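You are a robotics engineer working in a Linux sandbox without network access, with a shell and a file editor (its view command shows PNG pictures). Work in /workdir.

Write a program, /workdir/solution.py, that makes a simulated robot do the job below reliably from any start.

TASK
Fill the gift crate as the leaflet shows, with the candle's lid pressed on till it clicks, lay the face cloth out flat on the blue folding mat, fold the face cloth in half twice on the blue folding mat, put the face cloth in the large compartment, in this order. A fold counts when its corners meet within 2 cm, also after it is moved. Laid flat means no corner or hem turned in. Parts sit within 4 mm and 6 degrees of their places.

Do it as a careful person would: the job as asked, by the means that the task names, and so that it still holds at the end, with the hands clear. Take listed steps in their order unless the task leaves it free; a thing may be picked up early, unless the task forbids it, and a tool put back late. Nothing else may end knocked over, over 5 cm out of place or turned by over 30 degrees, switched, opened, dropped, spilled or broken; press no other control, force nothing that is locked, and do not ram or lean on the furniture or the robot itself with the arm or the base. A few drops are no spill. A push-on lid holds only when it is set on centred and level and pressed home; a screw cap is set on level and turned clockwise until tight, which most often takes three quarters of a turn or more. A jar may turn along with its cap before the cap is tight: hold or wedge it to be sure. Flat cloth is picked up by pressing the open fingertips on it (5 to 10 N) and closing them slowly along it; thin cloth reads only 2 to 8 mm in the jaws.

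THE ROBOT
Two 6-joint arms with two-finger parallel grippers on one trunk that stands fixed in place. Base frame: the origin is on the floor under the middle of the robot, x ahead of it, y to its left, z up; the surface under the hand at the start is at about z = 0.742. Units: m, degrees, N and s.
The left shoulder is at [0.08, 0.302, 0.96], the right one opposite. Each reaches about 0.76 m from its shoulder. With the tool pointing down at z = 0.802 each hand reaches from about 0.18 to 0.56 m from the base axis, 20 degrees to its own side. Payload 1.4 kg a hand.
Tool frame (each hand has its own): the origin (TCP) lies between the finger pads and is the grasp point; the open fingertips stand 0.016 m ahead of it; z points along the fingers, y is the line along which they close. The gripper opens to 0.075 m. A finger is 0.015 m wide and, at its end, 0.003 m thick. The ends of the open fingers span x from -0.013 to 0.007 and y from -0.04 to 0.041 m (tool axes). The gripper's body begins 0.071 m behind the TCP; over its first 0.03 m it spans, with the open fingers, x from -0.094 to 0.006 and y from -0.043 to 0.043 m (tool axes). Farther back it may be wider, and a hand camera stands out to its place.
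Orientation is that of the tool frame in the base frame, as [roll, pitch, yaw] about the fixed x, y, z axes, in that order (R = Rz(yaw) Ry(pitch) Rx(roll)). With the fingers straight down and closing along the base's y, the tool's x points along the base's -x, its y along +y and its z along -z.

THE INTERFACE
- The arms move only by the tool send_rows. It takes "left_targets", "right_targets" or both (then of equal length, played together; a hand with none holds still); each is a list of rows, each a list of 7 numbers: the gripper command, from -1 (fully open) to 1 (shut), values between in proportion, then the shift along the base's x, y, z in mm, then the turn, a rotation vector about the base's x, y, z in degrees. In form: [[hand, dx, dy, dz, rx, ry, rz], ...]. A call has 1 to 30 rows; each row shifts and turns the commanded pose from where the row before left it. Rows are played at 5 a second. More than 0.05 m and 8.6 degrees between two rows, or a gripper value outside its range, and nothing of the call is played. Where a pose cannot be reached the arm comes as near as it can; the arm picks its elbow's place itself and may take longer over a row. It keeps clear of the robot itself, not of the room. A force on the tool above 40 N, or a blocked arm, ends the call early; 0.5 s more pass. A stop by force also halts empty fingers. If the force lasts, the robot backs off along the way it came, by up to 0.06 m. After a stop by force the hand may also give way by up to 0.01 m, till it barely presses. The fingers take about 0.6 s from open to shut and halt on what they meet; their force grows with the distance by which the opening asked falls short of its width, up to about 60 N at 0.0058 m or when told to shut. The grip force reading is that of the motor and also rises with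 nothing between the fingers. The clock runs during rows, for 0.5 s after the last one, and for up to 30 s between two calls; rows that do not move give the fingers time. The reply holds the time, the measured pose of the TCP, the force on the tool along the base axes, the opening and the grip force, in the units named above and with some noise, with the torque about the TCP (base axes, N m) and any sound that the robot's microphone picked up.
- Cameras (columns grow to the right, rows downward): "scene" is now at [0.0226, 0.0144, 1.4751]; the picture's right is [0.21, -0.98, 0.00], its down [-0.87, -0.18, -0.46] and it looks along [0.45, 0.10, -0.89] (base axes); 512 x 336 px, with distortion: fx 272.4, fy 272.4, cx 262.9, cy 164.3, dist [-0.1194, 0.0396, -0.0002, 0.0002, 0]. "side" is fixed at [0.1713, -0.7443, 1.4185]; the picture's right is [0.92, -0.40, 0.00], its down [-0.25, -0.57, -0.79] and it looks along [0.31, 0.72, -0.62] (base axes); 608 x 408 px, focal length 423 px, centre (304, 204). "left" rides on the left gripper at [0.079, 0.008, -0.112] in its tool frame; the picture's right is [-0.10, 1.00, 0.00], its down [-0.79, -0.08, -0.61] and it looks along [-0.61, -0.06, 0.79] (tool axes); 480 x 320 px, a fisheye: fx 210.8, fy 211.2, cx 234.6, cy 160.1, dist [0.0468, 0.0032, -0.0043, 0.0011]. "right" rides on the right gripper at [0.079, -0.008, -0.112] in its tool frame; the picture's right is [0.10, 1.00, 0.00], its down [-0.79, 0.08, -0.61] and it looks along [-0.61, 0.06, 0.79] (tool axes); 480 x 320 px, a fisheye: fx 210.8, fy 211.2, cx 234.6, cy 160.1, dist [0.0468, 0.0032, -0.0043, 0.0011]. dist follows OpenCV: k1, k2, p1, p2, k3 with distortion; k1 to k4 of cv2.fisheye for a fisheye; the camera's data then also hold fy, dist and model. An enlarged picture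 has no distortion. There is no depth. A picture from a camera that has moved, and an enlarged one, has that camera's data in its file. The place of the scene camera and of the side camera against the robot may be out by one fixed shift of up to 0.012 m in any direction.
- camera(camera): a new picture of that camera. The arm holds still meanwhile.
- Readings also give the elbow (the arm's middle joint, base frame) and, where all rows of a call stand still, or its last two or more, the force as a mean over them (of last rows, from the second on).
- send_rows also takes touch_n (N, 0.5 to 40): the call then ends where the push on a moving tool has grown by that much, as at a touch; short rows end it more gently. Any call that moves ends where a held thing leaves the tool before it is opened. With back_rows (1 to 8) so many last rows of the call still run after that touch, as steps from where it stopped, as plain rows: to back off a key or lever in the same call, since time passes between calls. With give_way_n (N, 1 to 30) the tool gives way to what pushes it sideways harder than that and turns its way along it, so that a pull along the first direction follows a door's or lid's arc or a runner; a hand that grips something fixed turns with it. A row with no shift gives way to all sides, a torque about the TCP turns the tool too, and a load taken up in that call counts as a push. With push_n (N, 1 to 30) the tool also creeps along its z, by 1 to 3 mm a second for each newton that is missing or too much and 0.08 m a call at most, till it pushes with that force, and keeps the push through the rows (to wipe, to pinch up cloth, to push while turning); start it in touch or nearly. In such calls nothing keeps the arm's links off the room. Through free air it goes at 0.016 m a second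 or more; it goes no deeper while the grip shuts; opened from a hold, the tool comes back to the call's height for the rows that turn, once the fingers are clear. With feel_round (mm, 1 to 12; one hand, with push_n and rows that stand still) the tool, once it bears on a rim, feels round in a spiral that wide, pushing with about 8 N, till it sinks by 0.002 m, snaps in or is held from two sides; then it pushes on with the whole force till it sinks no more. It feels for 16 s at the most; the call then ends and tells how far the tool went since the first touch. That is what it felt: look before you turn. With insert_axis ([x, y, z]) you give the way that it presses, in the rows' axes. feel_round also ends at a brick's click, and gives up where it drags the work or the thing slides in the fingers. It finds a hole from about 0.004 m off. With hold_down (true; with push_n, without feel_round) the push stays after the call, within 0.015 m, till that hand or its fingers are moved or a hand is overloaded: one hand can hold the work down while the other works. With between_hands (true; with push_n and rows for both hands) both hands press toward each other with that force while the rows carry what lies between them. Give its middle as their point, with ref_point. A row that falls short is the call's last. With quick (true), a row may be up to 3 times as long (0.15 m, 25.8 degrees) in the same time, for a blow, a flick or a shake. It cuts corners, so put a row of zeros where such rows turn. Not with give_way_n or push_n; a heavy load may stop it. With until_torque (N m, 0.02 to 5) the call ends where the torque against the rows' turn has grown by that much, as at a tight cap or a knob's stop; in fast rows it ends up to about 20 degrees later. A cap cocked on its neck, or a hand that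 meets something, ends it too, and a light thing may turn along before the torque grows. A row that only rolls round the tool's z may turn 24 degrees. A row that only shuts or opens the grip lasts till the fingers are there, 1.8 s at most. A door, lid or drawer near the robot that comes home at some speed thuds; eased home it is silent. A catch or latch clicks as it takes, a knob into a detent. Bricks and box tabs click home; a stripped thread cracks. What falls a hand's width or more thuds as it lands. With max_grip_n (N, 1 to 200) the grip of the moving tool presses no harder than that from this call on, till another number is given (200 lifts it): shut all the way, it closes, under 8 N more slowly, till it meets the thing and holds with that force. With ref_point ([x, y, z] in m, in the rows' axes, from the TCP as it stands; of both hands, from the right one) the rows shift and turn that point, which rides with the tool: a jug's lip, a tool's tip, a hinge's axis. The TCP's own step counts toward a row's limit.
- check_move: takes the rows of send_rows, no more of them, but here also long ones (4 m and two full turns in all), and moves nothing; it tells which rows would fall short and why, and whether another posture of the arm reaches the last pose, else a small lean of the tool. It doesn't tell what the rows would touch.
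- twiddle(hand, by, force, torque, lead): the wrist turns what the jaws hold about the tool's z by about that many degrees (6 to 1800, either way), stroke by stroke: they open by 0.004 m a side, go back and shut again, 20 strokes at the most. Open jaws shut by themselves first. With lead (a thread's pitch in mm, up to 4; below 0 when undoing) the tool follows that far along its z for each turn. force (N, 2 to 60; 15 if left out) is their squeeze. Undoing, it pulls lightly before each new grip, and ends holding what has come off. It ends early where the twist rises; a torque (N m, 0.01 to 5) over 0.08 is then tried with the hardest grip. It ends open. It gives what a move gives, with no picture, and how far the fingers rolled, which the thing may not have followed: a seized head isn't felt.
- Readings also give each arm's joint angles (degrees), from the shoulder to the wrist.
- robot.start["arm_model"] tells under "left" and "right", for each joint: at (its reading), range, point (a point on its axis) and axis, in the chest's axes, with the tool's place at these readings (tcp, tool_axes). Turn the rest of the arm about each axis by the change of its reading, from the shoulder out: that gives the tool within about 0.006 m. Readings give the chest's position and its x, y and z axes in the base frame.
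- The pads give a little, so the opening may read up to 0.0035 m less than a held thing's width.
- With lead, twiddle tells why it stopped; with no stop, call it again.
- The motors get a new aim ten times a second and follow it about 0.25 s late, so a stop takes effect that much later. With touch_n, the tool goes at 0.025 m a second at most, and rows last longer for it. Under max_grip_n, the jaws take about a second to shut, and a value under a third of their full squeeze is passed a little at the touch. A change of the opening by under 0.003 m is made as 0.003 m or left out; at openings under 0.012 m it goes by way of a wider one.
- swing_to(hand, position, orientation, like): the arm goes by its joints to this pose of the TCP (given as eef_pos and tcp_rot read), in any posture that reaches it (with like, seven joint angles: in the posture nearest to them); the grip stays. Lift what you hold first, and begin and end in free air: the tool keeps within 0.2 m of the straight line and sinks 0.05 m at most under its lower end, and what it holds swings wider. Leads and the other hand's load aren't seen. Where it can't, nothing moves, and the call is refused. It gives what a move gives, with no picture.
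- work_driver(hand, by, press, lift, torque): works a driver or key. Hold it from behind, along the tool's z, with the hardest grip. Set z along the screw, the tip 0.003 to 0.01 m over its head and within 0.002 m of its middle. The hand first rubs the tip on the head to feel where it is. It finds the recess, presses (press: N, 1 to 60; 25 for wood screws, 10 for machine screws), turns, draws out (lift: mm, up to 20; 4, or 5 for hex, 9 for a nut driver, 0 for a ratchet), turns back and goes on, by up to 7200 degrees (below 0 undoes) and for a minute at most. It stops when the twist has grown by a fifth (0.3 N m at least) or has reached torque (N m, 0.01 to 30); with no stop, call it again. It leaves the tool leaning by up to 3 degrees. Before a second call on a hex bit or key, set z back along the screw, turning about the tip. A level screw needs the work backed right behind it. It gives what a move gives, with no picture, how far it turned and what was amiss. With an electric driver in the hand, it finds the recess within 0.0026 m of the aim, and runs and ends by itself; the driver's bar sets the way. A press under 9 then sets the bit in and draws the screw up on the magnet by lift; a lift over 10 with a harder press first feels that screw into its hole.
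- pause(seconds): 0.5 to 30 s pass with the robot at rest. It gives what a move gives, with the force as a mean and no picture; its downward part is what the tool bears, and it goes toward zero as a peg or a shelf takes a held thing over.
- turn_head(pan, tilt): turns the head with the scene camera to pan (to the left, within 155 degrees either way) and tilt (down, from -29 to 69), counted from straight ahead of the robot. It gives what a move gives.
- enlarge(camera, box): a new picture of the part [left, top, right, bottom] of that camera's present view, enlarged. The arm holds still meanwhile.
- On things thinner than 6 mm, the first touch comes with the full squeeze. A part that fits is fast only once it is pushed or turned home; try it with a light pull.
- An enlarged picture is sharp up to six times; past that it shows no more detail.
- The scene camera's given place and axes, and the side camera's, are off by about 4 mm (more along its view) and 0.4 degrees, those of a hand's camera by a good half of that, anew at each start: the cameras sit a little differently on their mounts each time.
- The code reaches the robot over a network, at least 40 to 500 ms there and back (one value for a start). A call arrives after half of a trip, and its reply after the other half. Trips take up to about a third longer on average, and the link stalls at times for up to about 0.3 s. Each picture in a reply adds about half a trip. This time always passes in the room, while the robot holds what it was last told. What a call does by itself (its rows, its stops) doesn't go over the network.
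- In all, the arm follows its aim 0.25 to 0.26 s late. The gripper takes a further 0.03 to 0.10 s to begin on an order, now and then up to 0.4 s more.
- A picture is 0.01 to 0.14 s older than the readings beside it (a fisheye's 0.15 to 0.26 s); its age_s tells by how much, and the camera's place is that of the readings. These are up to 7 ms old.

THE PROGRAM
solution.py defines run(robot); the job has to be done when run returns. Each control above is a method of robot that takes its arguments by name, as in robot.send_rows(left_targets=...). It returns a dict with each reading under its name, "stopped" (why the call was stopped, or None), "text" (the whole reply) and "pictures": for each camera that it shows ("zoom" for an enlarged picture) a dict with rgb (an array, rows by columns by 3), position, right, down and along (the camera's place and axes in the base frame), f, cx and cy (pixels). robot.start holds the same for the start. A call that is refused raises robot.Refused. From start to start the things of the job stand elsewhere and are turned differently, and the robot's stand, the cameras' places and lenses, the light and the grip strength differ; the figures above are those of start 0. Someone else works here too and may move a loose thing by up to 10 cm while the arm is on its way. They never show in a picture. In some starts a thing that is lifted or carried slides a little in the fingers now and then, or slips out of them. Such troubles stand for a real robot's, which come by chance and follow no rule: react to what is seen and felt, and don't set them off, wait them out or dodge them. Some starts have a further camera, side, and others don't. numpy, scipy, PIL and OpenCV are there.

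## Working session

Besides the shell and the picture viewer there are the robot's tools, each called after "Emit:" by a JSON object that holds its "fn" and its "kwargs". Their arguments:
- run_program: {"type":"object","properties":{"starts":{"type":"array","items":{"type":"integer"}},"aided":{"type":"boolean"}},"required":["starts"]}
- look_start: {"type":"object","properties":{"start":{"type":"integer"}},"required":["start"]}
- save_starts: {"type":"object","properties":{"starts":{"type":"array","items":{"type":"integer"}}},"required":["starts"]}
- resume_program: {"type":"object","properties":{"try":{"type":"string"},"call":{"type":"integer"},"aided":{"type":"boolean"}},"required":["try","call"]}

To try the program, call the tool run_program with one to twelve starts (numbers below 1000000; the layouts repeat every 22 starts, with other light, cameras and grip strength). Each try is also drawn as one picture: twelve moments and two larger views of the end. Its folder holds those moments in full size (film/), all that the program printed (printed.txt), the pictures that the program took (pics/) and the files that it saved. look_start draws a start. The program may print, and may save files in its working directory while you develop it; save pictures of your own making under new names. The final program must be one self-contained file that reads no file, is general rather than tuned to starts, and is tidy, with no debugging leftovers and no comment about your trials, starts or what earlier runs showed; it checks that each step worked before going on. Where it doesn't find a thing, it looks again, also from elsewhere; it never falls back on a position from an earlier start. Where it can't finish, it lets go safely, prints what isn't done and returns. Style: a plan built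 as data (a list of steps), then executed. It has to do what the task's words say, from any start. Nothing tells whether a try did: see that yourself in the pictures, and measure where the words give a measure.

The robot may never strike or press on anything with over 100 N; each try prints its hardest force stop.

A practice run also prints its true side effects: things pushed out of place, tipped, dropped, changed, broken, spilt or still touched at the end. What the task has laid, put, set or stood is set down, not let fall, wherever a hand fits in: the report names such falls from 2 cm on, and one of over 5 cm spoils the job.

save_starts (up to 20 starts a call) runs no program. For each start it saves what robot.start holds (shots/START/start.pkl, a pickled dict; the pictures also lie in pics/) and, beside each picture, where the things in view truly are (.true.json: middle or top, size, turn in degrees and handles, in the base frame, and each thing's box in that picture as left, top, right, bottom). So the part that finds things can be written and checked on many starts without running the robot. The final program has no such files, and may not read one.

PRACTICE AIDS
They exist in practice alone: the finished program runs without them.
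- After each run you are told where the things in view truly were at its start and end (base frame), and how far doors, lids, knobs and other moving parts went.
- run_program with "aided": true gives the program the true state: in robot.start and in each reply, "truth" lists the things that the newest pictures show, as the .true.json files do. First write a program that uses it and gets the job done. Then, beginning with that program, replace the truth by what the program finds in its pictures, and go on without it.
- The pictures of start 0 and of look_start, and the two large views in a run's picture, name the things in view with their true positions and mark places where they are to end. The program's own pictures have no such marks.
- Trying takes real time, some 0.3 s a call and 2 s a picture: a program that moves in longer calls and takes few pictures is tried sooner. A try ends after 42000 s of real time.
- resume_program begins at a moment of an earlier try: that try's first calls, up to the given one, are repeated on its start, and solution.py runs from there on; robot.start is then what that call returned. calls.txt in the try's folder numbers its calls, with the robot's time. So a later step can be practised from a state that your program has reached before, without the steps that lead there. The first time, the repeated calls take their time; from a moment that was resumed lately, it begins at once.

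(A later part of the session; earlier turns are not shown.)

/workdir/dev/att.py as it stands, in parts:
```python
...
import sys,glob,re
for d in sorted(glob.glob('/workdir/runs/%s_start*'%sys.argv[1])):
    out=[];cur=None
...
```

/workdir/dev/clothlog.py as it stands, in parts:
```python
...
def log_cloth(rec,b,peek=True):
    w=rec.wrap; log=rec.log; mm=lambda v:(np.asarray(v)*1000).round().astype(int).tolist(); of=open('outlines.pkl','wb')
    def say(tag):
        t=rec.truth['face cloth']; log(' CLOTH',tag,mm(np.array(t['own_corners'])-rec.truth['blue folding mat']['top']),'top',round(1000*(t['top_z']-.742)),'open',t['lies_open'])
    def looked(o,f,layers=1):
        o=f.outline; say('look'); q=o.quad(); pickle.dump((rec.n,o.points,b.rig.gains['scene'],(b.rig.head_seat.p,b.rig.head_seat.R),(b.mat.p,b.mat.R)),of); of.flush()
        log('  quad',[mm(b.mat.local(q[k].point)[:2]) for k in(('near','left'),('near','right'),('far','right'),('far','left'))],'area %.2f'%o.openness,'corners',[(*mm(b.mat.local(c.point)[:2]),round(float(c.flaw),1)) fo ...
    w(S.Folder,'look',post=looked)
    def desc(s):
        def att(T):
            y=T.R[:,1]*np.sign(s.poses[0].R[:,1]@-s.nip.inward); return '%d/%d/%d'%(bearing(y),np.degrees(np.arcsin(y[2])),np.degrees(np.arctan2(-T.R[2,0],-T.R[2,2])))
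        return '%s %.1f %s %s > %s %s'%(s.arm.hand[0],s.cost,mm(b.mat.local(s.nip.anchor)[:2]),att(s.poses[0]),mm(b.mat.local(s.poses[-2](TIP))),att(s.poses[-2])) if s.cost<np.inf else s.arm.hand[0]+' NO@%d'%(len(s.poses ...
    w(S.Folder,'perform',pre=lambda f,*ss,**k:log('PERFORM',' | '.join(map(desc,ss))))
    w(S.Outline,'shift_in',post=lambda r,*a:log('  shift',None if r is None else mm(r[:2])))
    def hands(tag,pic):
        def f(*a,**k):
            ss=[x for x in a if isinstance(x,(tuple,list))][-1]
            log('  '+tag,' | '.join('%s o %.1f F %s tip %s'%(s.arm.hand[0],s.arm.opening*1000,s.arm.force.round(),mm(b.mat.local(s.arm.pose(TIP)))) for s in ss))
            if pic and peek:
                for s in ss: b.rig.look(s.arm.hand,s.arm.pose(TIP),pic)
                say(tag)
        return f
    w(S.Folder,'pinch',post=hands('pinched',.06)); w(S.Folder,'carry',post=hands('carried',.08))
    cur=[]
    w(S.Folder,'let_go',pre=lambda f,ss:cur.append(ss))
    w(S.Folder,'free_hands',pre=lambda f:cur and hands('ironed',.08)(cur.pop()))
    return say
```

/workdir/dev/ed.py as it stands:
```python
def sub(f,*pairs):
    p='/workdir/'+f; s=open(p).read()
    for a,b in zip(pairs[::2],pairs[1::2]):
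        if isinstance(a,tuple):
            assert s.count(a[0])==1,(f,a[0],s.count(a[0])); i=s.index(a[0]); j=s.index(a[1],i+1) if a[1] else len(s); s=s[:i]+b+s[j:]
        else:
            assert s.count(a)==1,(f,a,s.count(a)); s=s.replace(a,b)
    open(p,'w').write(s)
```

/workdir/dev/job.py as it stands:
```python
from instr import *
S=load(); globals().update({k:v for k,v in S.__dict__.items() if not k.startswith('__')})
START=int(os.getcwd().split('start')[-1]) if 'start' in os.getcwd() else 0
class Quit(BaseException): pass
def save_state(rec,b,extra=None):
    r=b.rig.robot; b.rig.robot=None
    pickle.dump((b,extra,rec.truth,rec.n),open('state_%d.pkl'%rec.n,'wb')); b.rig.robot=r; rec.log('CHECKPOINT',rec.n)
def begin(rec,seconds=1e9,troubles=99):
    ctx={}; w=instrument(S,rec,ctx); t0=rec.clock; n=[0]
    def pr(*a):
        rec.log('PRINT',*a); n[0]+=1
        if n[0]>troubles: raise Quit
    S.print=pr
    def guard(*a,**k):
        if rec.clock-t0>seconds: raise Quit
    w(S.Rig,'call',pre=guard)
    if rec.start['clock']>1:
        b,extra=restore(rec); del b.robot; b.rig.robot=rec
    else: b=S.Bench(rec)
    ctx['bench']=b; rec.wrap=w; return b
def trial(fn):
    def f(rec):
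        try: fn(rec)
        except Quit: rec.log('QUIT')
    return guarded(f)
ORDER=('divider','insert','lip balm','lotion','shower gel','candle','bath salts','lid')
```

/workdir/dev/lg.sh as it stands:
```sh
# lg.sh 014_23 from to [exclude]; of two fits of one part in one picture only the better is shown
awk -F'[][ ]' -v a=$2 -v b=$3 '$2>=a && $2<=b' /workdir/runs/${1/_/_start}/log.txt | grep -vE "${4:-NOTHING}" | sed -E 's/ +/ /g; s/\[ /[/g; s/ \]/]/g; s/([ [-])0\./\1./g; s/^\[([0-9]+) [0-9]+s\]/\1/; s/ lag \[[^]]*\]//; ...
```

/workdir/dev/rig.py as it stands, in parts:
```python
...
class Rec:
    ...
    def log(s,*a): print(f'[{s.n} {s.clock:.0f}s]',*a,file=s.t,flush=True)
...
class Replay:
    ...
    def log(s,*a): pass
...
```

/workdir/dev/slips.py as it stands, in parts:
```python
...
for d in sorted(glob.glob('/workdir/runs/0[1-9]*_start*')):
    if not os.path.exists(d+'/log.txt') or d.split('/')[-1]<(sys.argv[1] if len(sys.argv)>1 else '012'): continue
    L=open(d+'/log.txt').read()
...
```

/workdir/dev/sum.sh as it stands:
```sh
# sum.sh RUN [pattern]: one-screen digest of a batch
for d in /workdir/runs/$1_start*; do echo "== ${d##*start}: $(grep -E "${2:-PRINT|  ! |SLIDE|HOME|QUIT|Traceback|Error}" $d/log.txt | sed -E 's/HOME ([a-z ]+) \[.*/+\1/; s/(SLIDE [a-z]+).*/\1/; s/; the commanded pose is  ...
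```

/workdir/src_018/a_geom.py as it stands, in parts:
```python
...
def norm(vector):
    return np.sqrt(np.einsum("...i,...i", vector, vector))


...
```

Emit:
{"fn": "run_program", "kwargs": {"starts": [132,140,142,126,128,166,133,159,161,169,171,167], "aided": true}}

```text
start 132: the program ran to its end; ended at 197 s after 138 calls; force stops 0; side effects: none; picture: runs/018_start132/film.png
truly, at the start (base frame, m): crate divider middle [0.47, -0.42, 0.771], turned -6.0 degrees; cork insert middle [0.565, -0.241, 0.753], turned -93.0 degrees; shower gel bottle middle [0.505, 0.464, 0.781], turned 76.0 degrees; lotion bottle middle [0.594, 0.139, 0.781], turned 96.0 degrees; lip balm stick middle [0.532, 0.416, 0.774], turned -127.0 degrees; bath salts jar middle [0.447, 0.369, 0.771], turned -123.0 degrees; travel candle middle [0.525, 0.34, 0.762], turned -117.0 degrees; candle lid middle [0.573, 0.076, 0.746], turned -23.0 degrees; face cloth middle [0.268, 0.43, 0.761], its own corners [[0.309, 0.496, 0.746], [0.219, 0.451, 0.743], [0.213, 0.299, 0.743], [0.375, 0.462, 0.745]], 34% lying open; blue folding mat top [0.38, 0.065, 0.742], turned -90.0 degrees; large compartment top [0.345, -0.23, 0.745], turned -90.0 degrees; gift crate middle [0.38, -0.23, 0.763], turned -90.0 degrees
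truly, at the end (base frame, m): crate divider middle [0.47, -0.42, 0.771], turned -6.0 degrees; cork insert middle [0.565, -0.241, 0.753], turned -93.0 degrees; shower gel bottle middle [0.505, 0.464, 0.781], turned 76.0 degrees; lotion bottle middle [0.594, 0.139, 0.781], turned 96.0 degrees; lip balm stick middle [0.532, 0.416, 0.774], turned -127.0 degrees; bath salts jar middle [0.447, 0.369, 0.771], turned -123.0 degrees; travel candle middle [0.525, 0.34, 0.762], turned -117.0 degrees; candle lid middle [0.573, 0.076, 0.746], turned -23.0 degrees; face cloth middle [0.349, -0.215, 0.758], its own corners [[0.281, -0.148, 0.749], [0.283, -0.157, 0.765], [0.291, -0.146, 0.763], [0.284, -0.146, 0.757]], 27% lying open; blue folding mat top [0.38, 0.065, 0.742], turned -90.0 degrees; large compartment top [0.345, -0.23, 0.745], turned -90.0 degrees; divider holder middle [0.47, -0.42, 0.748], turned -6.0 degrees; gift crate middle [0.38, -0.23, 0.763], turned -90.0 degrees

start 140: the program ran to its end; ended at 138 s after 105 calls; force stops 0; side effects: none; picture: runs/018_start140/film.png
truly, at the start (base frame, m): crate divider middle [0.357, -0.397, 0.771], turned -17.0 degrees; cork insert middle [0.623, -0.045, 0.754], turned -89.0 degrees; shower gel bottle middle [0.52, 0.392, 0.781], turned -69.0 degrees; lotion bottle middle [0.432, 0.498, 0.781], turned -128.0 degrees; lip balm stick middle [0.631, 0.284, 0.774], turned -153.0 degrees; bath salts jar middle [0.499, 0.302, 0.771], turned 121.0 degrees; travel candle middle [0.334, 0.51, 0.762], turned 164.0 degrees; candle lid middle [0.569, 0.304, 0.746], turned -107.0 degrees; face cloth middle [0.335, 0.345, 0.761], its own corners [[0.353, 0.419, 0.745], [0.28, 0.351, 0.743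], [0.327, 0.204, 0.745], [0.426, 0.41, 0.744]], 34% lying open; blue folding mat top [0.43, 0.065, 0.742], turned -90.0 degrees; large compartment top [0.395, -0.23, 0.745], turned -90.0 degrees; gift crate middle [0.43, -0.23, 0.763], turned -90.0 degrees
truly, at the end (base frame, m): crate divider middle [0.357, -0.397, 0.771], turned -17.0 degrees; cork insert middle [0.623, -0.045, 0.754], turned -89.0 degrees; shower gel bottle middle [0.52, 0.392, 0.781], turned -69.0 degrees; lotion bottle middle [0.432, 0.498, 0.781], turned -128.0 degrees; lip balm stick middle [0.631, 0.284, 0.774], turned -153.0 degrees; bath salts jar middle [0.499, 0.302, 0.771], turned 121.0 degrees; travel candle middle [0.334, 0.51, 0.762], turned 164.0 degrees; candle lid middle [0.569, 0.304, 0.746], turned -107.0 degrees; face cloth middle [0.394, -0.219, 0.759], its own corners [[0.328, -0.16, 0.749], [0.324, -0.158, 0.77], [0.323, -0.147, 0.759], [0.333, -0.16, 0.754]], 27% lying open; blue folding mat top [0.43, 0.065, 0.742], turned -90.0 degrees; large compartment top [0.395, -0.23, 0.745], turned -90.0 degrees; divider holder middle [0.357, -0.397, 0.748], turned -17.0 degrees; gift crate middle [0.43, -0.23, 0.763], turned -90.0 degrees

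start 142: the program ran to its end; ended at 147 s after 104 calls; force stops 0; side effects: none; picture: runs/018_start142/film.png
truly, at the start (base frame, m): crate divider middle [0.47, -0.513, 0.771], turned -11.0 degrees; cork insert middle [0.757, -0.342, 0.753], turned -124.0 degrees; shower gel bottle middle [0.688, 0.084, 0.781], turned -81.0 degrees; lotion bottle middle [0.603, 0.291, 0.781], turned 101.0 degrees; lip balm stick middle [0.694, -0.013, 0.774], turned 128.0 degrees; bath salts jar middle [0.577, 0.389, 0.771], turned 108.0 degrees; travel candle middle [0.544, 0.177, 0.762], turned -53.0 degrees; candle lid middle [0.662, 0.281, 0.746], turned 7.0 degrees; face cloth middle [0.364, 0.276, 0.763], its own corners [[0.399, 0.346, 0.743], [0.321, 0.289, 0.743], [0.329, 0.142, 0.743], [0.469, 0.309, 0.745]], 32% lying open; blue folding mat top [0.48, -0.035, 0.742], turned -90.0 degrees; large compartment top [0.445, -0.33, 0.745], turned -90.0 degrees; gift crate middle [0.48, -0.33, 0.763], turned -90.0 degrees
truly, at the end (base frame, m): crate divider middle [0.47, -0.513, 0.771], turned -11.0 degrees; cork insert middle [0.757, -0.342, 0.753], turned -124.0 degrees; shower gel bottle middle [0.688, 0.084, 0.781], turned -81.0 degrees; lotion bottle middle [0.603, 0.291, 0.781], turned 101.0 degrees; lip balm stick middle [0.694, -0.013, 0.774], turned 128.0 degrees; bath salts jar middle [0.577, 0.389, 0.771], turned 108.0 degrees; travel candle middle [0.544, 0.177, 0.762], turned -53.0 degrees; candle lid middle [0.662, 0.281, 0.746], turned 7.0 degrees; face cloth middle [0.445, -0.309, 0.759], its own corners [[0.393, -0.245, 0.749], [0.379, -0.25, 0.769], [0.373, -0.237, 0.759], [0.381, -0.244, 0.749]], 27% lying open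; blue folding mat top [0.48, -0.035, 0.742], turned -90.0 degrees; large compartment top [0.445, -0.33, 0.745], turned -90.0 degrees; divider holder middle [0.47, -0.513, 0.748], turned -11.0 degrees; gift crate middle [0.48, -0.33, 0.763], turned -90.0 degrees

start 126: the program ran to its end; ended at 174 s after 102 calls; force stops 0; side effects: none; picture: runs/018_start126/film.png
truly, at the start (base frame, m): crate divider middle [0.441, -0.536, 0.771], turned 16.0 degrees; cork insert middle [0.72, -0.48, 0.753], turned 91.0 degrees; shower gel bottle middle [0.628, 0.219, 0.781], turned 54.0 degrees; lotion bottle middle [0.685, 0.044, 0.781], turned 51.0 degrees; lip balm stick middle [0.568, 0.139, 0.774], turned 83.0 degrees; bath salts jar middle [0.55, 0.219, 0.771], turned 166.0 degrees; travel candle middle [0.668, 0.104, 0.762], turned -144.0 degrees; candle lid middle [0.722, 0.223, 0.746], turned 1.0 degrees; face cloth middle [0.352, 0.164, 0.761], its own corners [[0.389, 0.231, 0.747], [0.3, 0.182, 0.743], [0.311, 0.024, 0.744], [0.451, 0.208, 0.744]], 33% lying open; blue folding mat top [0.48, -0.085, 0.742], turned -90.0 degrees; large compartment top [0.445, -0.38, 0.745], turned -90.0 degrees; gift crate middle [0.48, -0.38, 0.763], turned -90.0 degrees
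truly, at the end (base frame, m): crate divider middle [0.441, -0.536, 0.771], turned 16.0 degrees; cork insert middle [0.72, -0.48, 0.753], turned 91.0 degrees; shower gel bottle middle [0.628, 0.219, 0.781], turned 54.0 degrees; lotion bottle middle [0.685, 0.044, 0.781], turned 51.0 degrees; lip balm stick middle [0.568, 0.139, 0.774], turned 83.0 degrees; bath salts jar middle [0.55, 0.219, 0.771], turned 166.0 degrees; travel candle middle [0.668, 0.104, 0.762], turned -144.0 degrees; candle lid middle [0.722, 0.223, 0.746], turned 1.0 degrees; face cloth middle [0.445, -0.37, 0.759], its own corners [[0.374, -0.303, 0.749], [0.396, -0.317, 0.768], [0.377, -0.313, 0.763], [0.379, -0.291, 0.752]], 27% lying open; blue folding mat top [0.48, -0.085, 0.742], turned -90.0 degrees; large compartment top [0.445, -0.38, 0.745], turned -90.0 degrees; divider holder middle [0.441, -0.536, 0.748], turned 16.0 degrees; gift crate middle [0.48, -0.38, 0.763], turned -90.0 degrees; yellow ribbon spool middle [0.386, 0.845, 0.77], turned -90.0 degrees

start 128: the program ran to its end; ended at 201 s after 127 calls; force stops 0; side effects: none; picture: runs/018_start128/film.png
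truly, at the start (base frame, m): crate divider middle [0.381, -0.426, 0.771], turned 18.0 degrees; cork insert middle [0.617, -0.228, 0.753], turned -86.0 degrees; shower gel bottle middle [0.676, 0.306, 0.781], turned 138.0 degrees; lotion bottle middle [0.706, 0.385, 0.781], turned 106.0 degrees; lip balm stick middle [0.473, 0.322, 0.774], turned -75.0 degrees; bath salts jar middle [0.518, 0.416, 0.771], turned 121.0 degrees; travel candle middle [0.625, 0.124, 0.762], turned 118.0 degrees; candle lid middle [0.608, 0.432, 0.746], turned -34.0 degrees; face cloth middle [0.32, 0.368, 0.762], its own corners [[0.359, 0.428, 0.743], [0.27, 0.386, 0.743], [0.28, 0.232, 0.745], [0.42, 0.409, 0.744]], 33% lying open; blue folding mat top [0.43, 0.065, 0.742], turned -90.0 degrees; large compartment top [0.395, -0.23, 0.745], turned -90.0 degrees; gift crate middle [0.43, -0.23, 0.763], turned -90.0 degrees; divider holder middle [0.381, -0.426, 0.748], turned 18.0 degrees
truly, at the end (base frame, m): crate divider middle [0.381, -0.426, 0.771], turned 18.0 degrees; cork insert middle [0.617, -0.228, 0.753], turned -86.0 degrees; shower gel bottle middle [0.676, 0.306, 0.781], turned 138.0 degrees; lotion bottle middle [0.706, 0.385, 0.781], turned 106.0 degrees; lip balm stick middle [0.473, 0.322, 0.774], turned -75.0 degrees; bath salts jar middle [0.518, 0.416, 0.771], turned 121.0 degrees; travel candle middle [0.625, 0.124, 0.762], turned 118.0 degrees; candle lid middle [0.608, 0.432, 0.746], turned -34.0 degrees; face cloth middle [0.393, -0.215, 0.759], its own corners [[0.328, -0.148, 0.754], [0.328, -0.141, 0.758], [0.32, -0.168, 0.765], [0.337, -0.147, 0.749]], 27% lying open; blue folding mat top [0.43, 0.065, 0.742], turned -90.0 degrees; large compartment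 top [0.395, -0.23, 0.745], turned -90.0 degrees; divider holder middle [0.381, -0.426, 0.748], turned 18.0 degrees; gift crate middle [0.43, -0.23, 0.763], turned -90.0 degrees

start 166: the program ran to its end; ended at 131 s after 103 calls; force stops 0; side effects: none; picture: runs/018_start166/film.png
truly, at the start (base frame, m): crate divider middle [0.447, -0.521, 0.771], turned -8.0 degrees; cork insert middle [0.686, -0.339, 0.753], turned 105.0 degrees; shower gel bottle middle [0.441, 0.378, 0.781], turned -121.0 degrees; lotion bottle middle [0.64, 0.155, 0.781], turned -164.0 degrees; lip balm stick middle [0.505, 0.224, 0.774], turned 20.0 degrees; bath salts jar middle [0.554, 0.254, 0.771], turned -170.0 degrees; travel candle middle [0.624, 0.378, 0.762], turned -57.0 degrees; candle lid middle [0.585, 0.179, 0.746], turned -90.0 degrees; face cloth middle [0.379, 0.256, 0.761], its own corners [[0.405, 0.329, 0.745], [0.327, 0.268, 0.743], [0.358, 0.115, 0.745], [0.478, 0.307, 0.745]], 33% lying open; blue folding mat top [0.43, -0.035, 0.742], turned -90.0 degrees; large compartment top [0.395, -0.33, 0.745], turned -90.0 degrees; gift crate middle [0.43, -0.33, 0.763], turned -90.0 degrees
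truly, at the end (base frame, m): crate divider middle [0.447, -0.521, 0.771], turned -8.0 degrees; cork insert middle [0.686, -0.339, 0.753], turned 105.0 degrees; shower gel bottle middle [0.441, 0.378, 0.781], turned -121.0 degrees; lotion bottle middle [0.64, 0.155, 0.781], turned -164.0 degrees; lip balm stick middle [0.505, 0.224, 0.774], turned 20.0 degrees; bath salts jar middle [0.554, 0.254, 0.771], turned -170.0 degrees; travel candle middle [0.624, 0.378, 0.762], turned -57.0 degrees; candle lid middle [0.585, 0.179, 0.746], turned -90.0 degrees; face cloth middle [0.389, -0.311, 0.758], its own corners [[0.329, -0.25, 0.749], [0.321, -0.249, 0.769], [0.321, -0.237, 0.761], [0.329, -0.247, 0.755]], 28% lying open; blue folding mat top [0.43, -0.035, 0.742], turned -90.0 degrees; large compartment top [0.395, -0.33, 0.745], turned -90.0 degrees; divider holder middle [0.447, -0.521, 0.748], turned -8.0 degrees; gift crate middle [0.43, -0.33, 0.763], turned -90.0 degrees; yellow ribbon spool middle [0.336, 0.895, 0.77], turned -90.0 degrees

start 133: the program ran to its end; ended at 173 s after 116 calls; force stops 0; side effects: none; picture: runs/018_start133/film.png
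truly, at the start (base frame, m): crate divider middle [0.518, -0.563, 0.771], turned -19.0 degrees; cork insert middle [0.735, -0.475, 0.753], turned -21.0 degrees; shower gel bottle middle [0.674, 0.194, 0.781], turned 164.0 degrees; lotion bottle middle [0.609, 0.199, 0.781], turned 159.0 degrees; lip balm stick middle [0.59, 0.278, 0.774], turned 96.0 degrees; bath salts jar middle [0.764, 0.165, 0.771], turned 20.0 degrees; travel candle middle [0.686, -0.052, 0.762], turned -70.0 degrees; candle lid middle [0.553, 0.367, 0.746], turned -74.0 degrees; face cloth middle [0.386, 0.28, 0.762], its own corners [[0.428, 0.344, 0.748], [0.336, 0.302, 0.743], [0.338, 0.146, 0.743], [0.487, 0.314, 0.745]], 33% lying open; blue folding mat top [0.48, -0.085, 0.742], turned -90.0 degrees; large compartment top [0.445, -0.38, 0.745], turned -90.0 degrees; gift crate middle [0.48, -0.38, 0.763], turned -90.0 degrees
truly, at the end (base frame, m): crate divider middle [0.518, -0.563, 0.771], turned -19.0 degrees; cork insert middle [0.735, -0.475, 0.753], turned -21.0 degrees; shower gel bottle middle [0.674, 0.194, 0.781], turned 164.0 degrees; lotion bottle middle [0.609, 0.199, 0.781], turned 159.0 degrees; lip balm stick middle [0.59, 0.278, 0.774], turned 96.0 degrees; bath salts jar middle [0.764, 0.165, 0.771], turned 20.0 degrees; travel candle middle [0.686, -0.052, 0.762], turned -70.0 degrees; candle lid middle [0.553, 0.367, 0.746], turned -74.0 degrees; face cloth middle [0.45, -0.361, 0.759], its own corners [[0.374, -0.287, 0.749], [0.381, -0.322, 0.766], [0.394, -0.302, 0.765], [0.385, -0.289, 0.755]], 28% lying open; blue folding mat top [0.48, -0.085, 0.742], turned -90.0 degrees; large compartment top [0.445, -0.38, 0.745], turned -90.0 degrees; gift crate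 middle [0.48, -0.38, 0.763], turned -90.0 degrees; divider holder middle [0.518, -0.563, 0.748], turned -19.0 degrees

start 159: the program ran to its end; ended at 174 s after 128 calls; force stops 0; side effects: none; picture: runs/018_start159/film.png
truly, at the start (base frame, m): crate divider middle [0.431, -0.557, 0.771], turned 18.0 degrees; cork insert middle [0.651, -0.485, 0.753], turned 31.0 degrees; shower gel bottle middle [0.52, 0.181, 0.781], turned -59.0 degrees; lotion bottle middle [0.526, 0.246, 0.781], turned 22.0 degrees; lip balm stick middle [0.532, 0.124, 0.774], turned 76.0 degrees; bath salts jar middle [0.586, 0.14, 0.771], turned -144.0 degrees; travel candle middle [0.46, 0.131, 0.762], turned -120.0 degrees; candle lid middle [0.451, 0.233, 0.746], turned -2.0 degrees; face cloth middle [0.263, 0.195, 0.761], its own corners [[0.291, 0.268, 0.747], [0.21, 0.211, 0.743], [0.222, 0.062, 0.745], [0.36, 0.241, 0.745]], 33% lying open; blue folding mat top [0.38, -0.085, 0.742], turned -90.0 degrees; large compartment top [0.345, -0.38, 0.745], turned -90.0 degrees; gift crate middle [0.38, -0.38, 0.763], turned -90.0 degrees; leaflet middle [0.732, -0.106, 0.873], turned -89.0 degrees; divider holder middle [0.431, -0.557, 0.748], turned 18.0 degrees
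truly, at the end (base frame, m): crate divider middle [0.431, -0.557, 0.771], turned 18.0 degrees; cork insert middle [0.651, -0.485, 0.753], turned 31.0 degrees; shower gel bottle middle [0.52, 0.181, 0.781], turned -59.0 degrees; lotion bottle middle [0.526, 0.246, 0.781], turned 22.0 degrees; lip balm stick middle [0.532, 0.124, 0.774], turned 76.0 degrees; bath salts jar middle [0.586, 0.14, 0.771], turned -144.0 degrees; travel candle middle [0.46, 0.131, 0.762], turned -120.0 degrees; candle lid middle [0.451, 0.233, 0.746], turned -2.0 degrees; face cloth middle [0.345, -0.361, 0.758], its own corners [[0.275, -0.294, 0.749], [0.29, -0.298, 0.769], [0.291, -0.287, 0.759], [0.279, -0.292, 0.754]], 26% lying open; blue folding mat top [0.38, -0.085, 0.742], turned -90.0 degrees; large compartment top [0.345, -0.38, 0.745], turned -90.0 degrees; gift crate middle [0.38, -0.38, 0.763], turned -90.0 degrees; divider holder middle [0.431, -0.557, 0.748], turned 18.0 degrees; purple ribbon spool middle [0.338, 0.845, 0.77], turned -90.0 degrees; spool holder middle [0.39, 0.845, 0.747], turned 0.0 degrees

start 161: the program ran to its end; ended at 168 s after 103 calls; force stops 0; side effects: none; picture: runs/018_start161/film.png
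truly, at the start (base frame, m): crate divider middle [0.467, -0.516, 0.771], turned 16.0 degrees; cork insert middle [0.721, -0.439, 0.753], turned -53.0 degrees; shower gel bottle middle [0.657, 0.296, 0.781], turned 41.0 degrees; lotion bottle middle [0.585, 0.409, 0.781], turned 53.0 degrees; lip balm stick middle [0.567, 0.256, 0.774], turned -76.0 degrees; bath salts jar middle [0.603, 0.209, 0.771], turned 86.0 degrees; travel candle middle [0.696, 0.026, 0.762], turned -3.0 degrees; candle lid middle [0.526, 0.198, 0.746], turned 0.0 degrees; face cloth middle [0.367, 0.273, 0.762], its own corners [[0.399, 0.346, 0.743], [0.318, 0.29, 0.743], [0.327, 0.138, 0.743], [0.47, 0.311, 0.744]], 33% lying open; blue folding mat top [0.48, -0.035, 0.742], turned -90.0 degrees; large compartment top [0.445, -0.33, 0.745], turned -90.0 degrees; gift crate middle [0.48, -0.33, 0.763], turned -90.0 degrees
truly, at the end (base frame, m): crate divider middle [0.467, -0.516, 0.771], turned 16.0 degrees; cork insert middle [0.721, -0.439, 0.753], turned -53.0 degrees; shower gel bottle middle [0.657, 0.296, 0.781], turned 41.0 degrees; lotion bottle middle [0.585, 0.409, 0.781], turned 53.0 degrees; lip balm stick middle [0.567, 0.256, 0.774], turned -76.0 degrees; bath salts jar middle [0.603, 0.209, 0.771], turned 86.0 degrees; travel candle middle [0.696, 0.026, 0.762], turned -3.0 degrees; candle lid middle [0.526, 0.198, 0.746], turned 0.0 degrees; face cloth middle [0.442, -0.307, 0.759], its own corners [[0.378, -0.243, 0.749], [0.383, -0.255, 0.77], [0.37, -0.24, 0.765], [0.368, -0.242, 0.752]], 26% lying open; blue folding mat top [0.48, -0.035, 0.742], turned -90.0 degrees; large compartment top [0.445, -0.33, 0.745], turned -90.0 degrees; divider holder middle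 [0.467, -0.516, 0.748], turned 16.0 degrees; gift crate middle [0.48, -0.33, 0.763], turned -90.0 degrees

start 169: the program ran to its end; ended at 170 s after 104 calls; force stops 0; side effects: none; picture: runs/018_start169/film.png
truly, at the start (base frame, m): crate divider middle [0.37, -0.395, 0.771], turned 25.0 degrees; cork insert middle [0.616, -0.265, 0.753], turned -85.0 degrees; shower gel bottle middle [0.654, 0.181, 0.781], turned 132.0 degrees; lotion bottle middle [0.712, 0.244, 0.781], turned 22.0 degrees; lip balm stick middle [0.694, 0.373, 0.774], turned -142.0 degrees; bath salts jar middle [0.471, 0.449, 0.771], turned -6.0 degrees; travel candle middle [0.496, 0.292, 0.762], turned 90.0 degrees; candle lid middle [0.591, 0.34, 0.746], turned -40.0 degrees; face cloth middle [0.313, 0.328, 0.762], its own corners [[0.33, 0.402, 0.743], [0.26, 0.329, 0.743], [0.316, 0.188, 0.745], [0.394, 0.396, 0.746]], 33% lying open; blue folding mat top [0.43, 0.065, 0.742], turned -90.0 degrees; large compartment top [0.395, -0.23, 0.745], turned -90.0 degrees; gift crate middle [0.43, -0.23, 0.763], turned -90.0 degrees; divider holder middle [0.37, -0.395, 0.748], turned 25.0 degrees
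truly, at the end (base frame, m): crate divider middle [0.37, -0.395, 0.771], turned 25.0 degrees; cork insert middle [0.616, -0.265, 0.753], turned -85.0 degrees; shower gel bottle middle [0.654, 0.181, 0.781], turned 132.0 degrees; lotion bottle middle [0.712, 0.244, 0.781], turned 22.0 degrees; lip balm stick middle [0.694, 0.373, 0.774], turned -142.0 degrees; bath salts jar middle [0.471, 0.449, 0.771], turned -6.0 degrees; travel candle middle [0.496, 0.292, 0.762], turned 90.0 degrees; candle lid middle [0.591, 0.34, 0.746], turned -40.0 degrees; face cloth middle [0.395, -0.218, 0.758], its own corners [[0.33, -0.152, 0.749], [0.335, -0.155, 0.771], [0.339, -0.144, 0.763], [0.337, -0.144, 0.751]], 26% lying open; blue folding mat top [0.43, 0.065, 0.742], turned -90.0 degrees; large compartment top [0.395, -0.23, 0.745], turned -90.0 degrees; divider holder middle [0.37, -0.395, 0.748], turned 25.0 degrees; gift crate middle [0.43, -0.23, 0.763], turned -90.0 degrees

start 171: the program ran to its end; ended at 179 s after 155 calls; force stops 0; side effects: none; picture: runs/018_start171/film.png
truly, at the start (base frame, m): crate divider middle [0.352, -0.366, 0.771], turned -34.0 degrees; cork insert middle [0.623, -0.171, 0.753], turned -92.0 degrees; shower gel bottle middle [0.673, 0.47, 0.781], turned 6.0 degrees; lotion bottle middle [0.625, 0.446, 0.781], turned 174.0 degrees; lip balm stick middle [0.634, 0.047, 0.774], turned -66.0 degrees; bath salts jar middle [0.495, 0.51, 0.771], turned -9.0 degrees; travel candle middle [0.492, 0.364, 0.762], turned -140.0 degrees; candle lid middle [0.612, 0.351, 0.746], turned 76.0 degrees; face cloth middle [0.325, 0.433, 0.762], its own corners [[0.366, 0.499, 0.748], [0.275, 0.455, 0.743],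 [0.275, 0.3, 0.743], [0.417, 0.466, 0.746]], 33% lying open; blue folding mat top [0.43, 0.115, 0.742], turned -90.0 degrees; large compartment top [0.395, -0.18, 0.745], turned -90.0 degrees; divider holder middle [0.352, -0.366, 0.748], turned -34.0 degrees; gift crate middle [0.43, -0.18, 0.763], turned -90.0 degrees
truly, at the end (base frame, m): crate divider middle [0.352, -0.366, 0.771], turned -34.0 degrees; cork insert middle [0.623, -0.171, 0.753], turned -92.0 degrees; shower gel bottle middle [0.673, 0.47, 0.781], turned 6.0 degrees; lotion bottle middle [0.625, 0.446, 0.781], turned 174.0 degrees; lip balm stick middle [0.634, 0.047, 0.774], turned -66.0 degrees; bath salts jar middle [0.495, 0.51, 0.771], turned -9.0 degrees; travel candle middle [0.492, 0.364, 0.762], turned -140.0 degrees; candle lid middle [0.612, 0.351, 0.746], turned 76.0 degrees; face cloth middle [0.325, 0.433, 0.762], its own corners [[0.366, 0.499, 0.748], [0.275, 0.455, 0.743], [0.275, 0.3, 0.743], [0.417, 0.466, 0.746]], 33% lying open; blue folding mat top [0.43, 0.115, 0.742], turned -90.0 degrees; large compartment top [0.395, -0.18, 0.745], turned -90.0 degrees; divider holder middle [0.352, -0.366, 0.748], turned -34.0 degrees; gift crate middle [0.43, -0.18, 0.763], turned -90.0 degrees

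start 167: the program ran to its end; ended at 141 s after 103 calls; force stops 0; side effects: none; picture: runs/018_start167/film.png
truly, at the start (base frame, m): crate divider middle [0.524, -0.565, 0.771], turned -5.0 degrees; cork insert middle [0.786, -0.465, 0.753], turned -167.0 degrees; shower gel bottle middle [0.522, 0.387, 0.781], turned -131.0 degrees; lotion bottle middle [0.713, 0.278, 0.781], turned 52.0 degrees; lip balm stick middle [0.703, 0.21, 0.774], turned 68.0 degrees; bath salts jar middle [0.656, 0.131, 0.771], turned -142.0 degrees; travel candle middle [0.592, 0.277, 0.762], turned -68.0 degrees; candle lid middle [0.719, -0.077, 0.746], turned -7.0 degrees; face cloth middle [0.48, 0.156, 0.761], its own corners [[0.507, 0.229, 0.747], [0.427, 0.169, 0.743], [0.452, 0.016, 0.745], [0.577, 0.206, 0.747]], 34% lying open; blue folding mat top [0.53, -0.085, 0.742], turned -90.0 degrees; large compartment top [0.495, -0.38, 0.745], turned -90.0 degrees; gift crate middle [0.53, -0.38, 0.763], turned -90.0 degrees
truly, at the end (base frame, m): crate divider middle [0.524, -0.565, 0.771], turned -5.0 degrees; cork insert middle [0.786, -0.465, 0.753], turned -167.0 degrees; shower gel bottle middle [0.522, 0.387, 0.781], turned -131.0 degrees; lotion bottle middle [0.713, 0.278, 0.781], turned 52.0 degrees; lip balm stick middle [0.703, 0.21, 0.774], turned 68.0 degrees; bath salts jar middle [0.656, 0.131, 0.771], turned -142.0 degrees; travel candle middle [0.592, 0.277, 0.762], turned -68.0 degrees; candle lid middle [0.719, -0.077, 0.746], turned -7.0 degrees; face cloth middle [0.483, -0.365, 0.761], its own corners [[0.41, -0.305, 0.749], [0.42, -0.333, 0.784], [0.44, -0.305, 0.768], [0.461, -0.291, 0.77]], 24% lying open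; blue folding mat top [0.53, -0.085, 0.742], turned -90.0 degrees; large compartment top [0.495, -0.38, 0.745], turned -90.0 degrees; divider holder middle [0.524, -0.565, 0.748], turned -5.0 degrees; gift crate middle [0.53, -0.38, 0.763], turned -90.0 degrees; purple ribbon spool middle [0.488, 0.845, 0.77], turned -90.0 degrees
```

```bash
cd /workdir/dev; cat > cs.py <<'E'
"""cs.py RUN: corner offsets after each look"""
import sys,glob,re,numpy as np,ast
for d in sorted(glob.glob('/workdir/runs/%s_start*'%sys.argv[1])):
    out=[]; step=''
    for l in open(d+'/log.txt'):
        m=re.match(r'\[(\d+) \d+s\] +(\w+) ?(.*)',l)
        if not m: continue
        n,tag,rest=m.groups()
        if tag=='VAR': out.append(rest.replace("'",'').replace(' ',''))
        if tag in('SPREAD','FOLD','STOW'): step=tag[:2]+rest
        if tag in('PRINT','QUIT','HOOKERR','Traceback'): out.append('#%s %s'%(n,(rest or tag)[:60]))
        if tag=='CLOTH' and rest.startswith('look'):
            A,B,C,D=np.array(ast.literal_eval(re.search(r'\[\[.*\]\]',rest).group())); f=lambda v:','.join(map(str,v)); top,op=re.search(r'top (\S+) open (\S+)',rest).groups()
            out.append('sp %s'%op if step=='SP' else '\n   %s#%s D %s C %s'%(step,n,f(D-A),f(C-B)) if step=='FO1' else '%s#%s D %s C %s B %s t%s max %d/%d'%(step,n,f(D-A),f(C-A),f(B-A),top,*[max(np.linalg.norm((p-q)[:k]) for p in(A,B,C,D) for q in(A,B,C,D)) for k in(2,3)]))
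    print(d.split('start')[-1],' | '.join(out))
E
python3 cs.py 018
```

```text
126 {} | sp 0.33 | #26 AttributeError("'list' object has no attribute 'cost'") | sp 1.0 | #47 AttributeError("'list' object has no attribute 'cost'") | 
   FO1#68 D -1,2,7 C -21,14,1 | #68 AttributeError("'list' object has no attribute 'cost'") | FO2#86 D 0,3,7 C -4,-20,16 B 17,-21,21 t33 max 29/34 | #86 AttributeError("'list' object has no attribute 'cost'") | ST#102 D 5,12,3 C 3,-10,14 B 22,-14,19 t44 max 31/34 | #102 All steps are done.
128 {lean:20,lean2:20} | sp 0.33 | #26 AttributeError("'list' object has no attribute 'cost'") | sp 1.0 | #48 AttributeError("'list' object has no attribute 'cost'") | sp 0.99 | #71 AttributeError("'list' object has no attribute 'cost'") | 
   FO1#93 D 12,4,-11 C 6,-3,-13 | #93 AttributeError("'list' object has no attribute 'cost'") | FO2#110 D 11,4,-4 C 0,-8,14 B -2,10,4 t35 max 18/24 | #110 AttributeError("'list' object has no attribute 'cost'") | ST#127 D 9,1,-5 C -8,-20,11 B 0,7,4 t36 max 28/31 | #127 All steps are done.
132 {} | sp 0.34 | #26 AttributeError("'list' object has no attribute 'cost'") | sp 0.56 | #43 AttributeError("'list' object has no attribute 'cost'") | sp 0.54 | #60 AttributeError("'list' object has no attribute 'cost'") | sp 1.0 | #81 AttributeError("'list' object has no attribute 'cost'") | 
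   FO1#102 D 5,-28,6 C 2,5,4 | #102 AttributeError("'list' object has no attribute 'cost'") | FO2#120 D 6,-28,6 C 7,-4,11 B 4,-14,21 t36 max 28/29 | #120 AttributeError("'list' object has no attribute 'cost'") | ST#138 D 3,2,8 C 10,2,14 B 2,-9,16 t33 max 13/18 | #138 All steps are done.
133 {inset2:0.55} | sp 0.33 | #26 AttributeError("'list' object has no attribute 'cost'") | sp 1.0 | #47 AttributeError("'list' object has no attribute 'cost'") | 
   FO1#69 D 11,-6,6 C 7,7,5 | #69 AttributeError("'list' object has no attribute 'cost'") | #77 face cloth: the jaws did not get hold of it | FO2#82 D 11,-6,6 C 13,-272,6 B 4,-276,1 t17 max 276/276 | #82 AttributeError("'list' object has no attribute 'cost'") | FO2#100 D 12,-6,6 C 17,-18,17 B 7,-35,18 t54 max 35/39 | #100 AttributeError("'list' object has no attribute 'cost'") | ST#116 D 11,-2,6 C 20,-15,16 B 7,-35,17 t47 max 35/39 | #116 All steps are done.
140 {lean:20,lean2:20} | sp 0.34 | #26 AttributeError("'list' object has no attribute 'cost'") | sp 1.0 | #50 AttributeError("'list' object has no attribute 'cost'") | 
   FO1#72 D 5,-5,10 C -7,6,12 | #72 AttributeError("'list' object has no attribute 'cost'") | FO2#88 D 3,-3,5 C -8,12,7 B -4,1,22 t33 max 18/22 | #88 AttributeError("'list' object has no attribute 'cost'") | ST#105 D 5,0,5 C -5,13,10 B -4,2,21 t39 max 16/21 | #105 All steps are done.
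142 {lean2:20,inset2:0.5,bite4:0.032} | sp 0.32 | #26 AttributeError("'list' object has no attribute 'cost'") | sp 1.0 | #49 AttributeError("'list' object has no attribute 'cost'") | 
   FO1#71 D -16,-3,8 C -17,5,10 | #71 AttributeError("'list' object has no attribute 'cost'") | FO2#88 D -16,-1,0 C -24,8,8 B -18,-9,19 t34 max 25/27 | #88 AttributeError("'list' object has no attribute 'cost'") | ST#104 D -12,1,0 C -20,8,10 B -14,-5,20 t37 max 21/24 | #104 All steps are done.
159 {inset2:0.55,inset4:0.35} | sp 0.33 | #31 AttributeError("'list' object has no attribute 'cost'") | sp 1.0 | #54 AttributeError("'list' object has no attribute 'cost'") | sp 1.0 | #74 AttributeError("'list' object has no attribute 'cost'") | 
   FO1#94 D 1,-1,6 C -2,9,15 | #94 AttributeError("'list' object has no attribute 'cost'") | FO2#112 D 1,-1,5 C 9,9,8 B 6,-4,21 t35 max 13/22 | #112 AttributeError("'list' object has no attribute 'cost'") | ST#128 D 4,2,5 C 16,7,10 B 15,-4,20 t35 max 17/25 | #128 All steps are done.
161 {bite2:0.04} | sp 0.33 | #26 AttributeError("'list' object has no attribute 'cost'") | sp 1.0 | #48 AttributeError("'list' object has no attribute 'cost'") | 
   FO1#70 D -11,1,2 C -10,5,4 | #70 AttributeError("'list' object has no attribute 'cost'") | FO2#87 D -11,0,3 C -6,5,17 B -1,-12,24 t34 max 17/26 | #87 AttributeError("'list' object has no attribute 'cost'") | ST#103 D -10,1,3 C -8,3,16 B 5,-12,21 t42 max 19/26 | #103 All steps are done.
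166 {lean2:20,inset2:0.5,bite4:0.032} | sp 0.33 | #26 AttributeError("'list' object has no attribute 'cost'") | sp 1.0 | #47 AttributeError("'list' object has no attribute 'cost'") | 
   FO1#68 D -4,-3,5 C -12,7,9 | #68 AttributeError("'list' object has no attribute 'cost'") | FO2#85 D -4,-3,4 C -9,18,12 B -6,2,19 t36 max 21/23 | #85 AttributeError("'list' object has no attribute 'cost'") | ST#103 D 0,3,6 C -8,13,12 B -8,1,20 t34 max 15/21 | #103 All steps are done.
167 {bite2:0.04} | sp 0.34 | #26 AttributeError("'list' object has no attribute 'cost'") | sp 1.0 | #47 AttributeError("'list' object has no attribute 'cost'") | 
   FO1#71 D 46,-6,32 C 36,9,34 | #71 AttributeError("'list' object has no attribute 'cost'") | FO2#88 D 47,1,20 C 36,-2,20 B 0,-23,37 t39 max 52/55 | #88 AttributeError("'list' object has no attribute 'cost'") | ST#103 D 51,14,21 C 30,0,19 B 10,-28,35 t53 max 58/60 | #103 All steps are done.
169 {inset2:0.55} | sp 0.33 | #26 AttributeError("'list' object has no attribute 'cost'") | sp 1.0 | #50 AttributeError("'list' object has no attribute 'cost'") | 
   FO1#70 D 2,1,10 C -9,9,5 | #70 AttributeError("'list' object has no attribute 'cost'") | FO2#86 D 3,5,4 C 2,4,15 B 4,-6,24 t35 max 11/25 | #86 AttributeError("'list' object has no attribute 'cost'") | ST#104 D 7,8,2 C 9,8,14 B 5,-3,22 t35 max 12/22 | #104 All steps are done.
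171 {inset2:0.55,inset4:0.35} | #53 Could not find the crate and what goes in it: the shower gel | #87 Could not find the crate and what goes in it: the shower gel | #121 Could not find the crate and what goes in it: the shower gel | #154 Could not find the crate and what goes in it: the shower gel | #155 Not done: find the crate and what goes in it; lay the face c
```

```bash
cd /workdir/dev; bash lg.sh 018_171 20 70 'spot|travel|CHECK|grip \{|crate' | cut -c1-220 | head -30; bash lg.sh 018_140 55 110 'spot|travel|CHECK|grip \{|crate' | head -40
```

```text
23 FIND shower gel
27 shower gel q .47 [.2 -.1 -] .0° err [.5 .3 -.4] lean .0/0
27 shower gel q .27 [1.1 .4 -.1] .0° err [1.3 .8 -.5] lean 180.0/0
28 shower gel q .26 [.7 .6 .3] .0° err [27 18.6 -27] lean 90.0/0
28 shower gel q .26 [4 3.5 .4] 6.3° err [30.3 21.5 -26.9] lean 90.0/0
47 shower gel q .16 [-2.3 .3 -.2] 7.0° err [34.4 23.3 -27.4] lean 90.0/0
47 shower gel q .19 [3.8 6.1 .2] 2.0° err [40.4 29.1 -27.1] lean 90.0/0
48 shower gel q .00 [  ] .0° err [33.6 129.6 -25.7] lean 90.0/0
48 shower gel q .00 [  ] .0° err [33.6 129.6 -25.7] lean 90.0/0
53 shower gel q .17 [4.9 -1.4 .2] 2.6° err [47.1 36.3 -27.5] lean 90.0/0
53 shower gel q .13 [-1.6 -7.6 -.2] .1° err [40.6 30 -27.9] lean 90.0/0
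53 FREE_HANDS
57 FIND shower gel
61 shower gel q .46 [.1 -.1 -.1] .0° err [.5 .5 -.5] lean .0/0
61 shower gel q .27 [1 .5 -.2] .0° err [1.4 1.1 -.6] lean 180.0/0
62 shower gel q .25 [.7 .6 .2] .1° err [27 18.7 -27] lean 90.0/0
62 shower gel q .26 [3.9 3.4 .4] 6.2° err [30.2 21.5 -26.9] lean 90.0/0
58 pinched l o 2.5 F [5 -1 ] tip [123, 101, 5] | r o 2.5 F [5  2] tip [130, -124, 5]
60 CLOTH pinched [[-127, 125, 3], [-119, -149, 4], [132, -126, 11], [125, 101, 11]] top 13 open .95
61 carried l o 2.3 F [ -1 2] tip [-109, 103, 17] | r o 2.1 F [-1  2] tip [-99, -124, 17]
63 CLOTH carried [[-134, 121, 3], [-115, -149, 5], [-102, -123, 20], [-112, 101, 20]] top 27 open .5
65 ironed l o 26.2 F [ -1 -2] tip [-138, 135, 19] | r o 25.6 F [1 1 -1] tip [-131, -156, 18]
67 CLOTH ironed [[-136, 122, 3], [-117, -150, 4], [-124, -144, 16], [-131, 117, 13]] top 20 open .5
72 CLOTH look [[-136, 122, 3], [-117, -150, 4], [-124, -144, 16], [-131, 117, 13]] top 20 open .5
72 quad [[-135, 121], [-116, -149], [18, -149], [3, 130]] area .50 corners [(3, 130, .0), (-135, 121, .1), (-116, -149, 1.1), (18,
72 FOLD 2
72 HOOKERR AttributeError("'list' object has no attribute 'cost'")
74 shift [0, -3]
77 pinched l o 7.1 F [3 -4 6] tip [-60, -129, 9]
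78 CLOTH pinched [[-136, 113, 3], [-96, -156, 3], [-107, -144, 33], [-131, 109, 17]] top 33 open .48
79 carried l o 6.3 F [- - 1] tip [-78, 93, 25]
80 CLOTH carried [[-134, 115, 3], [-112, 65, 41], [-129, 107, 55], [-128, 110, 19]] top 55 open .24
82 ironed l o 27.5 F [1 - -2] tip [-79, 136, 27]
83 CLOTH ironed [[-134, 115, 3], [-139, 116, 24], [-142, 127, 10], [-131, 112, 8]] top 33 open .27
88 CLOTH look [[-134, 115, 3], [-138, 116, 25], [-142, 127, 10], [-131, 112, 8]] top 33 open .27
88 quad [[-140, 128], [-128, -14], [9, -2], [0, 133]] area .27 corners [(0, 133, .4), (-140, 128, .0), (-128, -14, .7), (9, -2, 1.
88 STOW
88 HOOKERR AttributeError("'list' object has no attribute 'cost'")
90 shift [0, 2]
94 pinched r o 8.2 F [-1 -4 5] tip [-61, 15, 15]
95 CLOTH pinched [[-134, 102, 3], [-138, 101, 26], [-143, 113, 10], [-130, 99, 8]] top 36 open .25
96 carried r o 8.2 F [-1  5] tip [-36, -327, 19]
97 CLOTH carried [[-102, -230, 7], [-105, -227, 28], [-107, -217, 17], [-97, -229, 12]] top 43 open .24
99 ironed r o 32.1 F [-  -3] tip [-31, -330, 64]
100 CLOTH ironed [[-102, -225, 7], [-106, -223, 28], [-107, -212, 17], [-97, -225, 12]] top 39 open .27
105 CLOTH look [[-102, -225, 7], [-106, -223, 28], [-107, -212, 17], [-97, -225, 12]] top 39 open .27
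105 quad [[-102, -215], [-87, -362], [41, -349], [39, -221]] area .26 corners [(39, -221, .3), (-102, -215, .0), (-86, -362, 1.3),
105 PRINT All steps are done.
105 END wall 768 cpu 12
```

```bash
cd /workdir/dev; python3 - <<'E'
from ed import sub
sub('dev/clothlog.py',"pre=lambda f,*ss,**k:log('PERFORM'","pre=lambda f,ss,**k:log('PERFORM'")
E
python3 show.py 4 .8 018_140:59,60,62,63,66,67,72,78,80,83,88,95,97,100,105,73
```

```text
15
```

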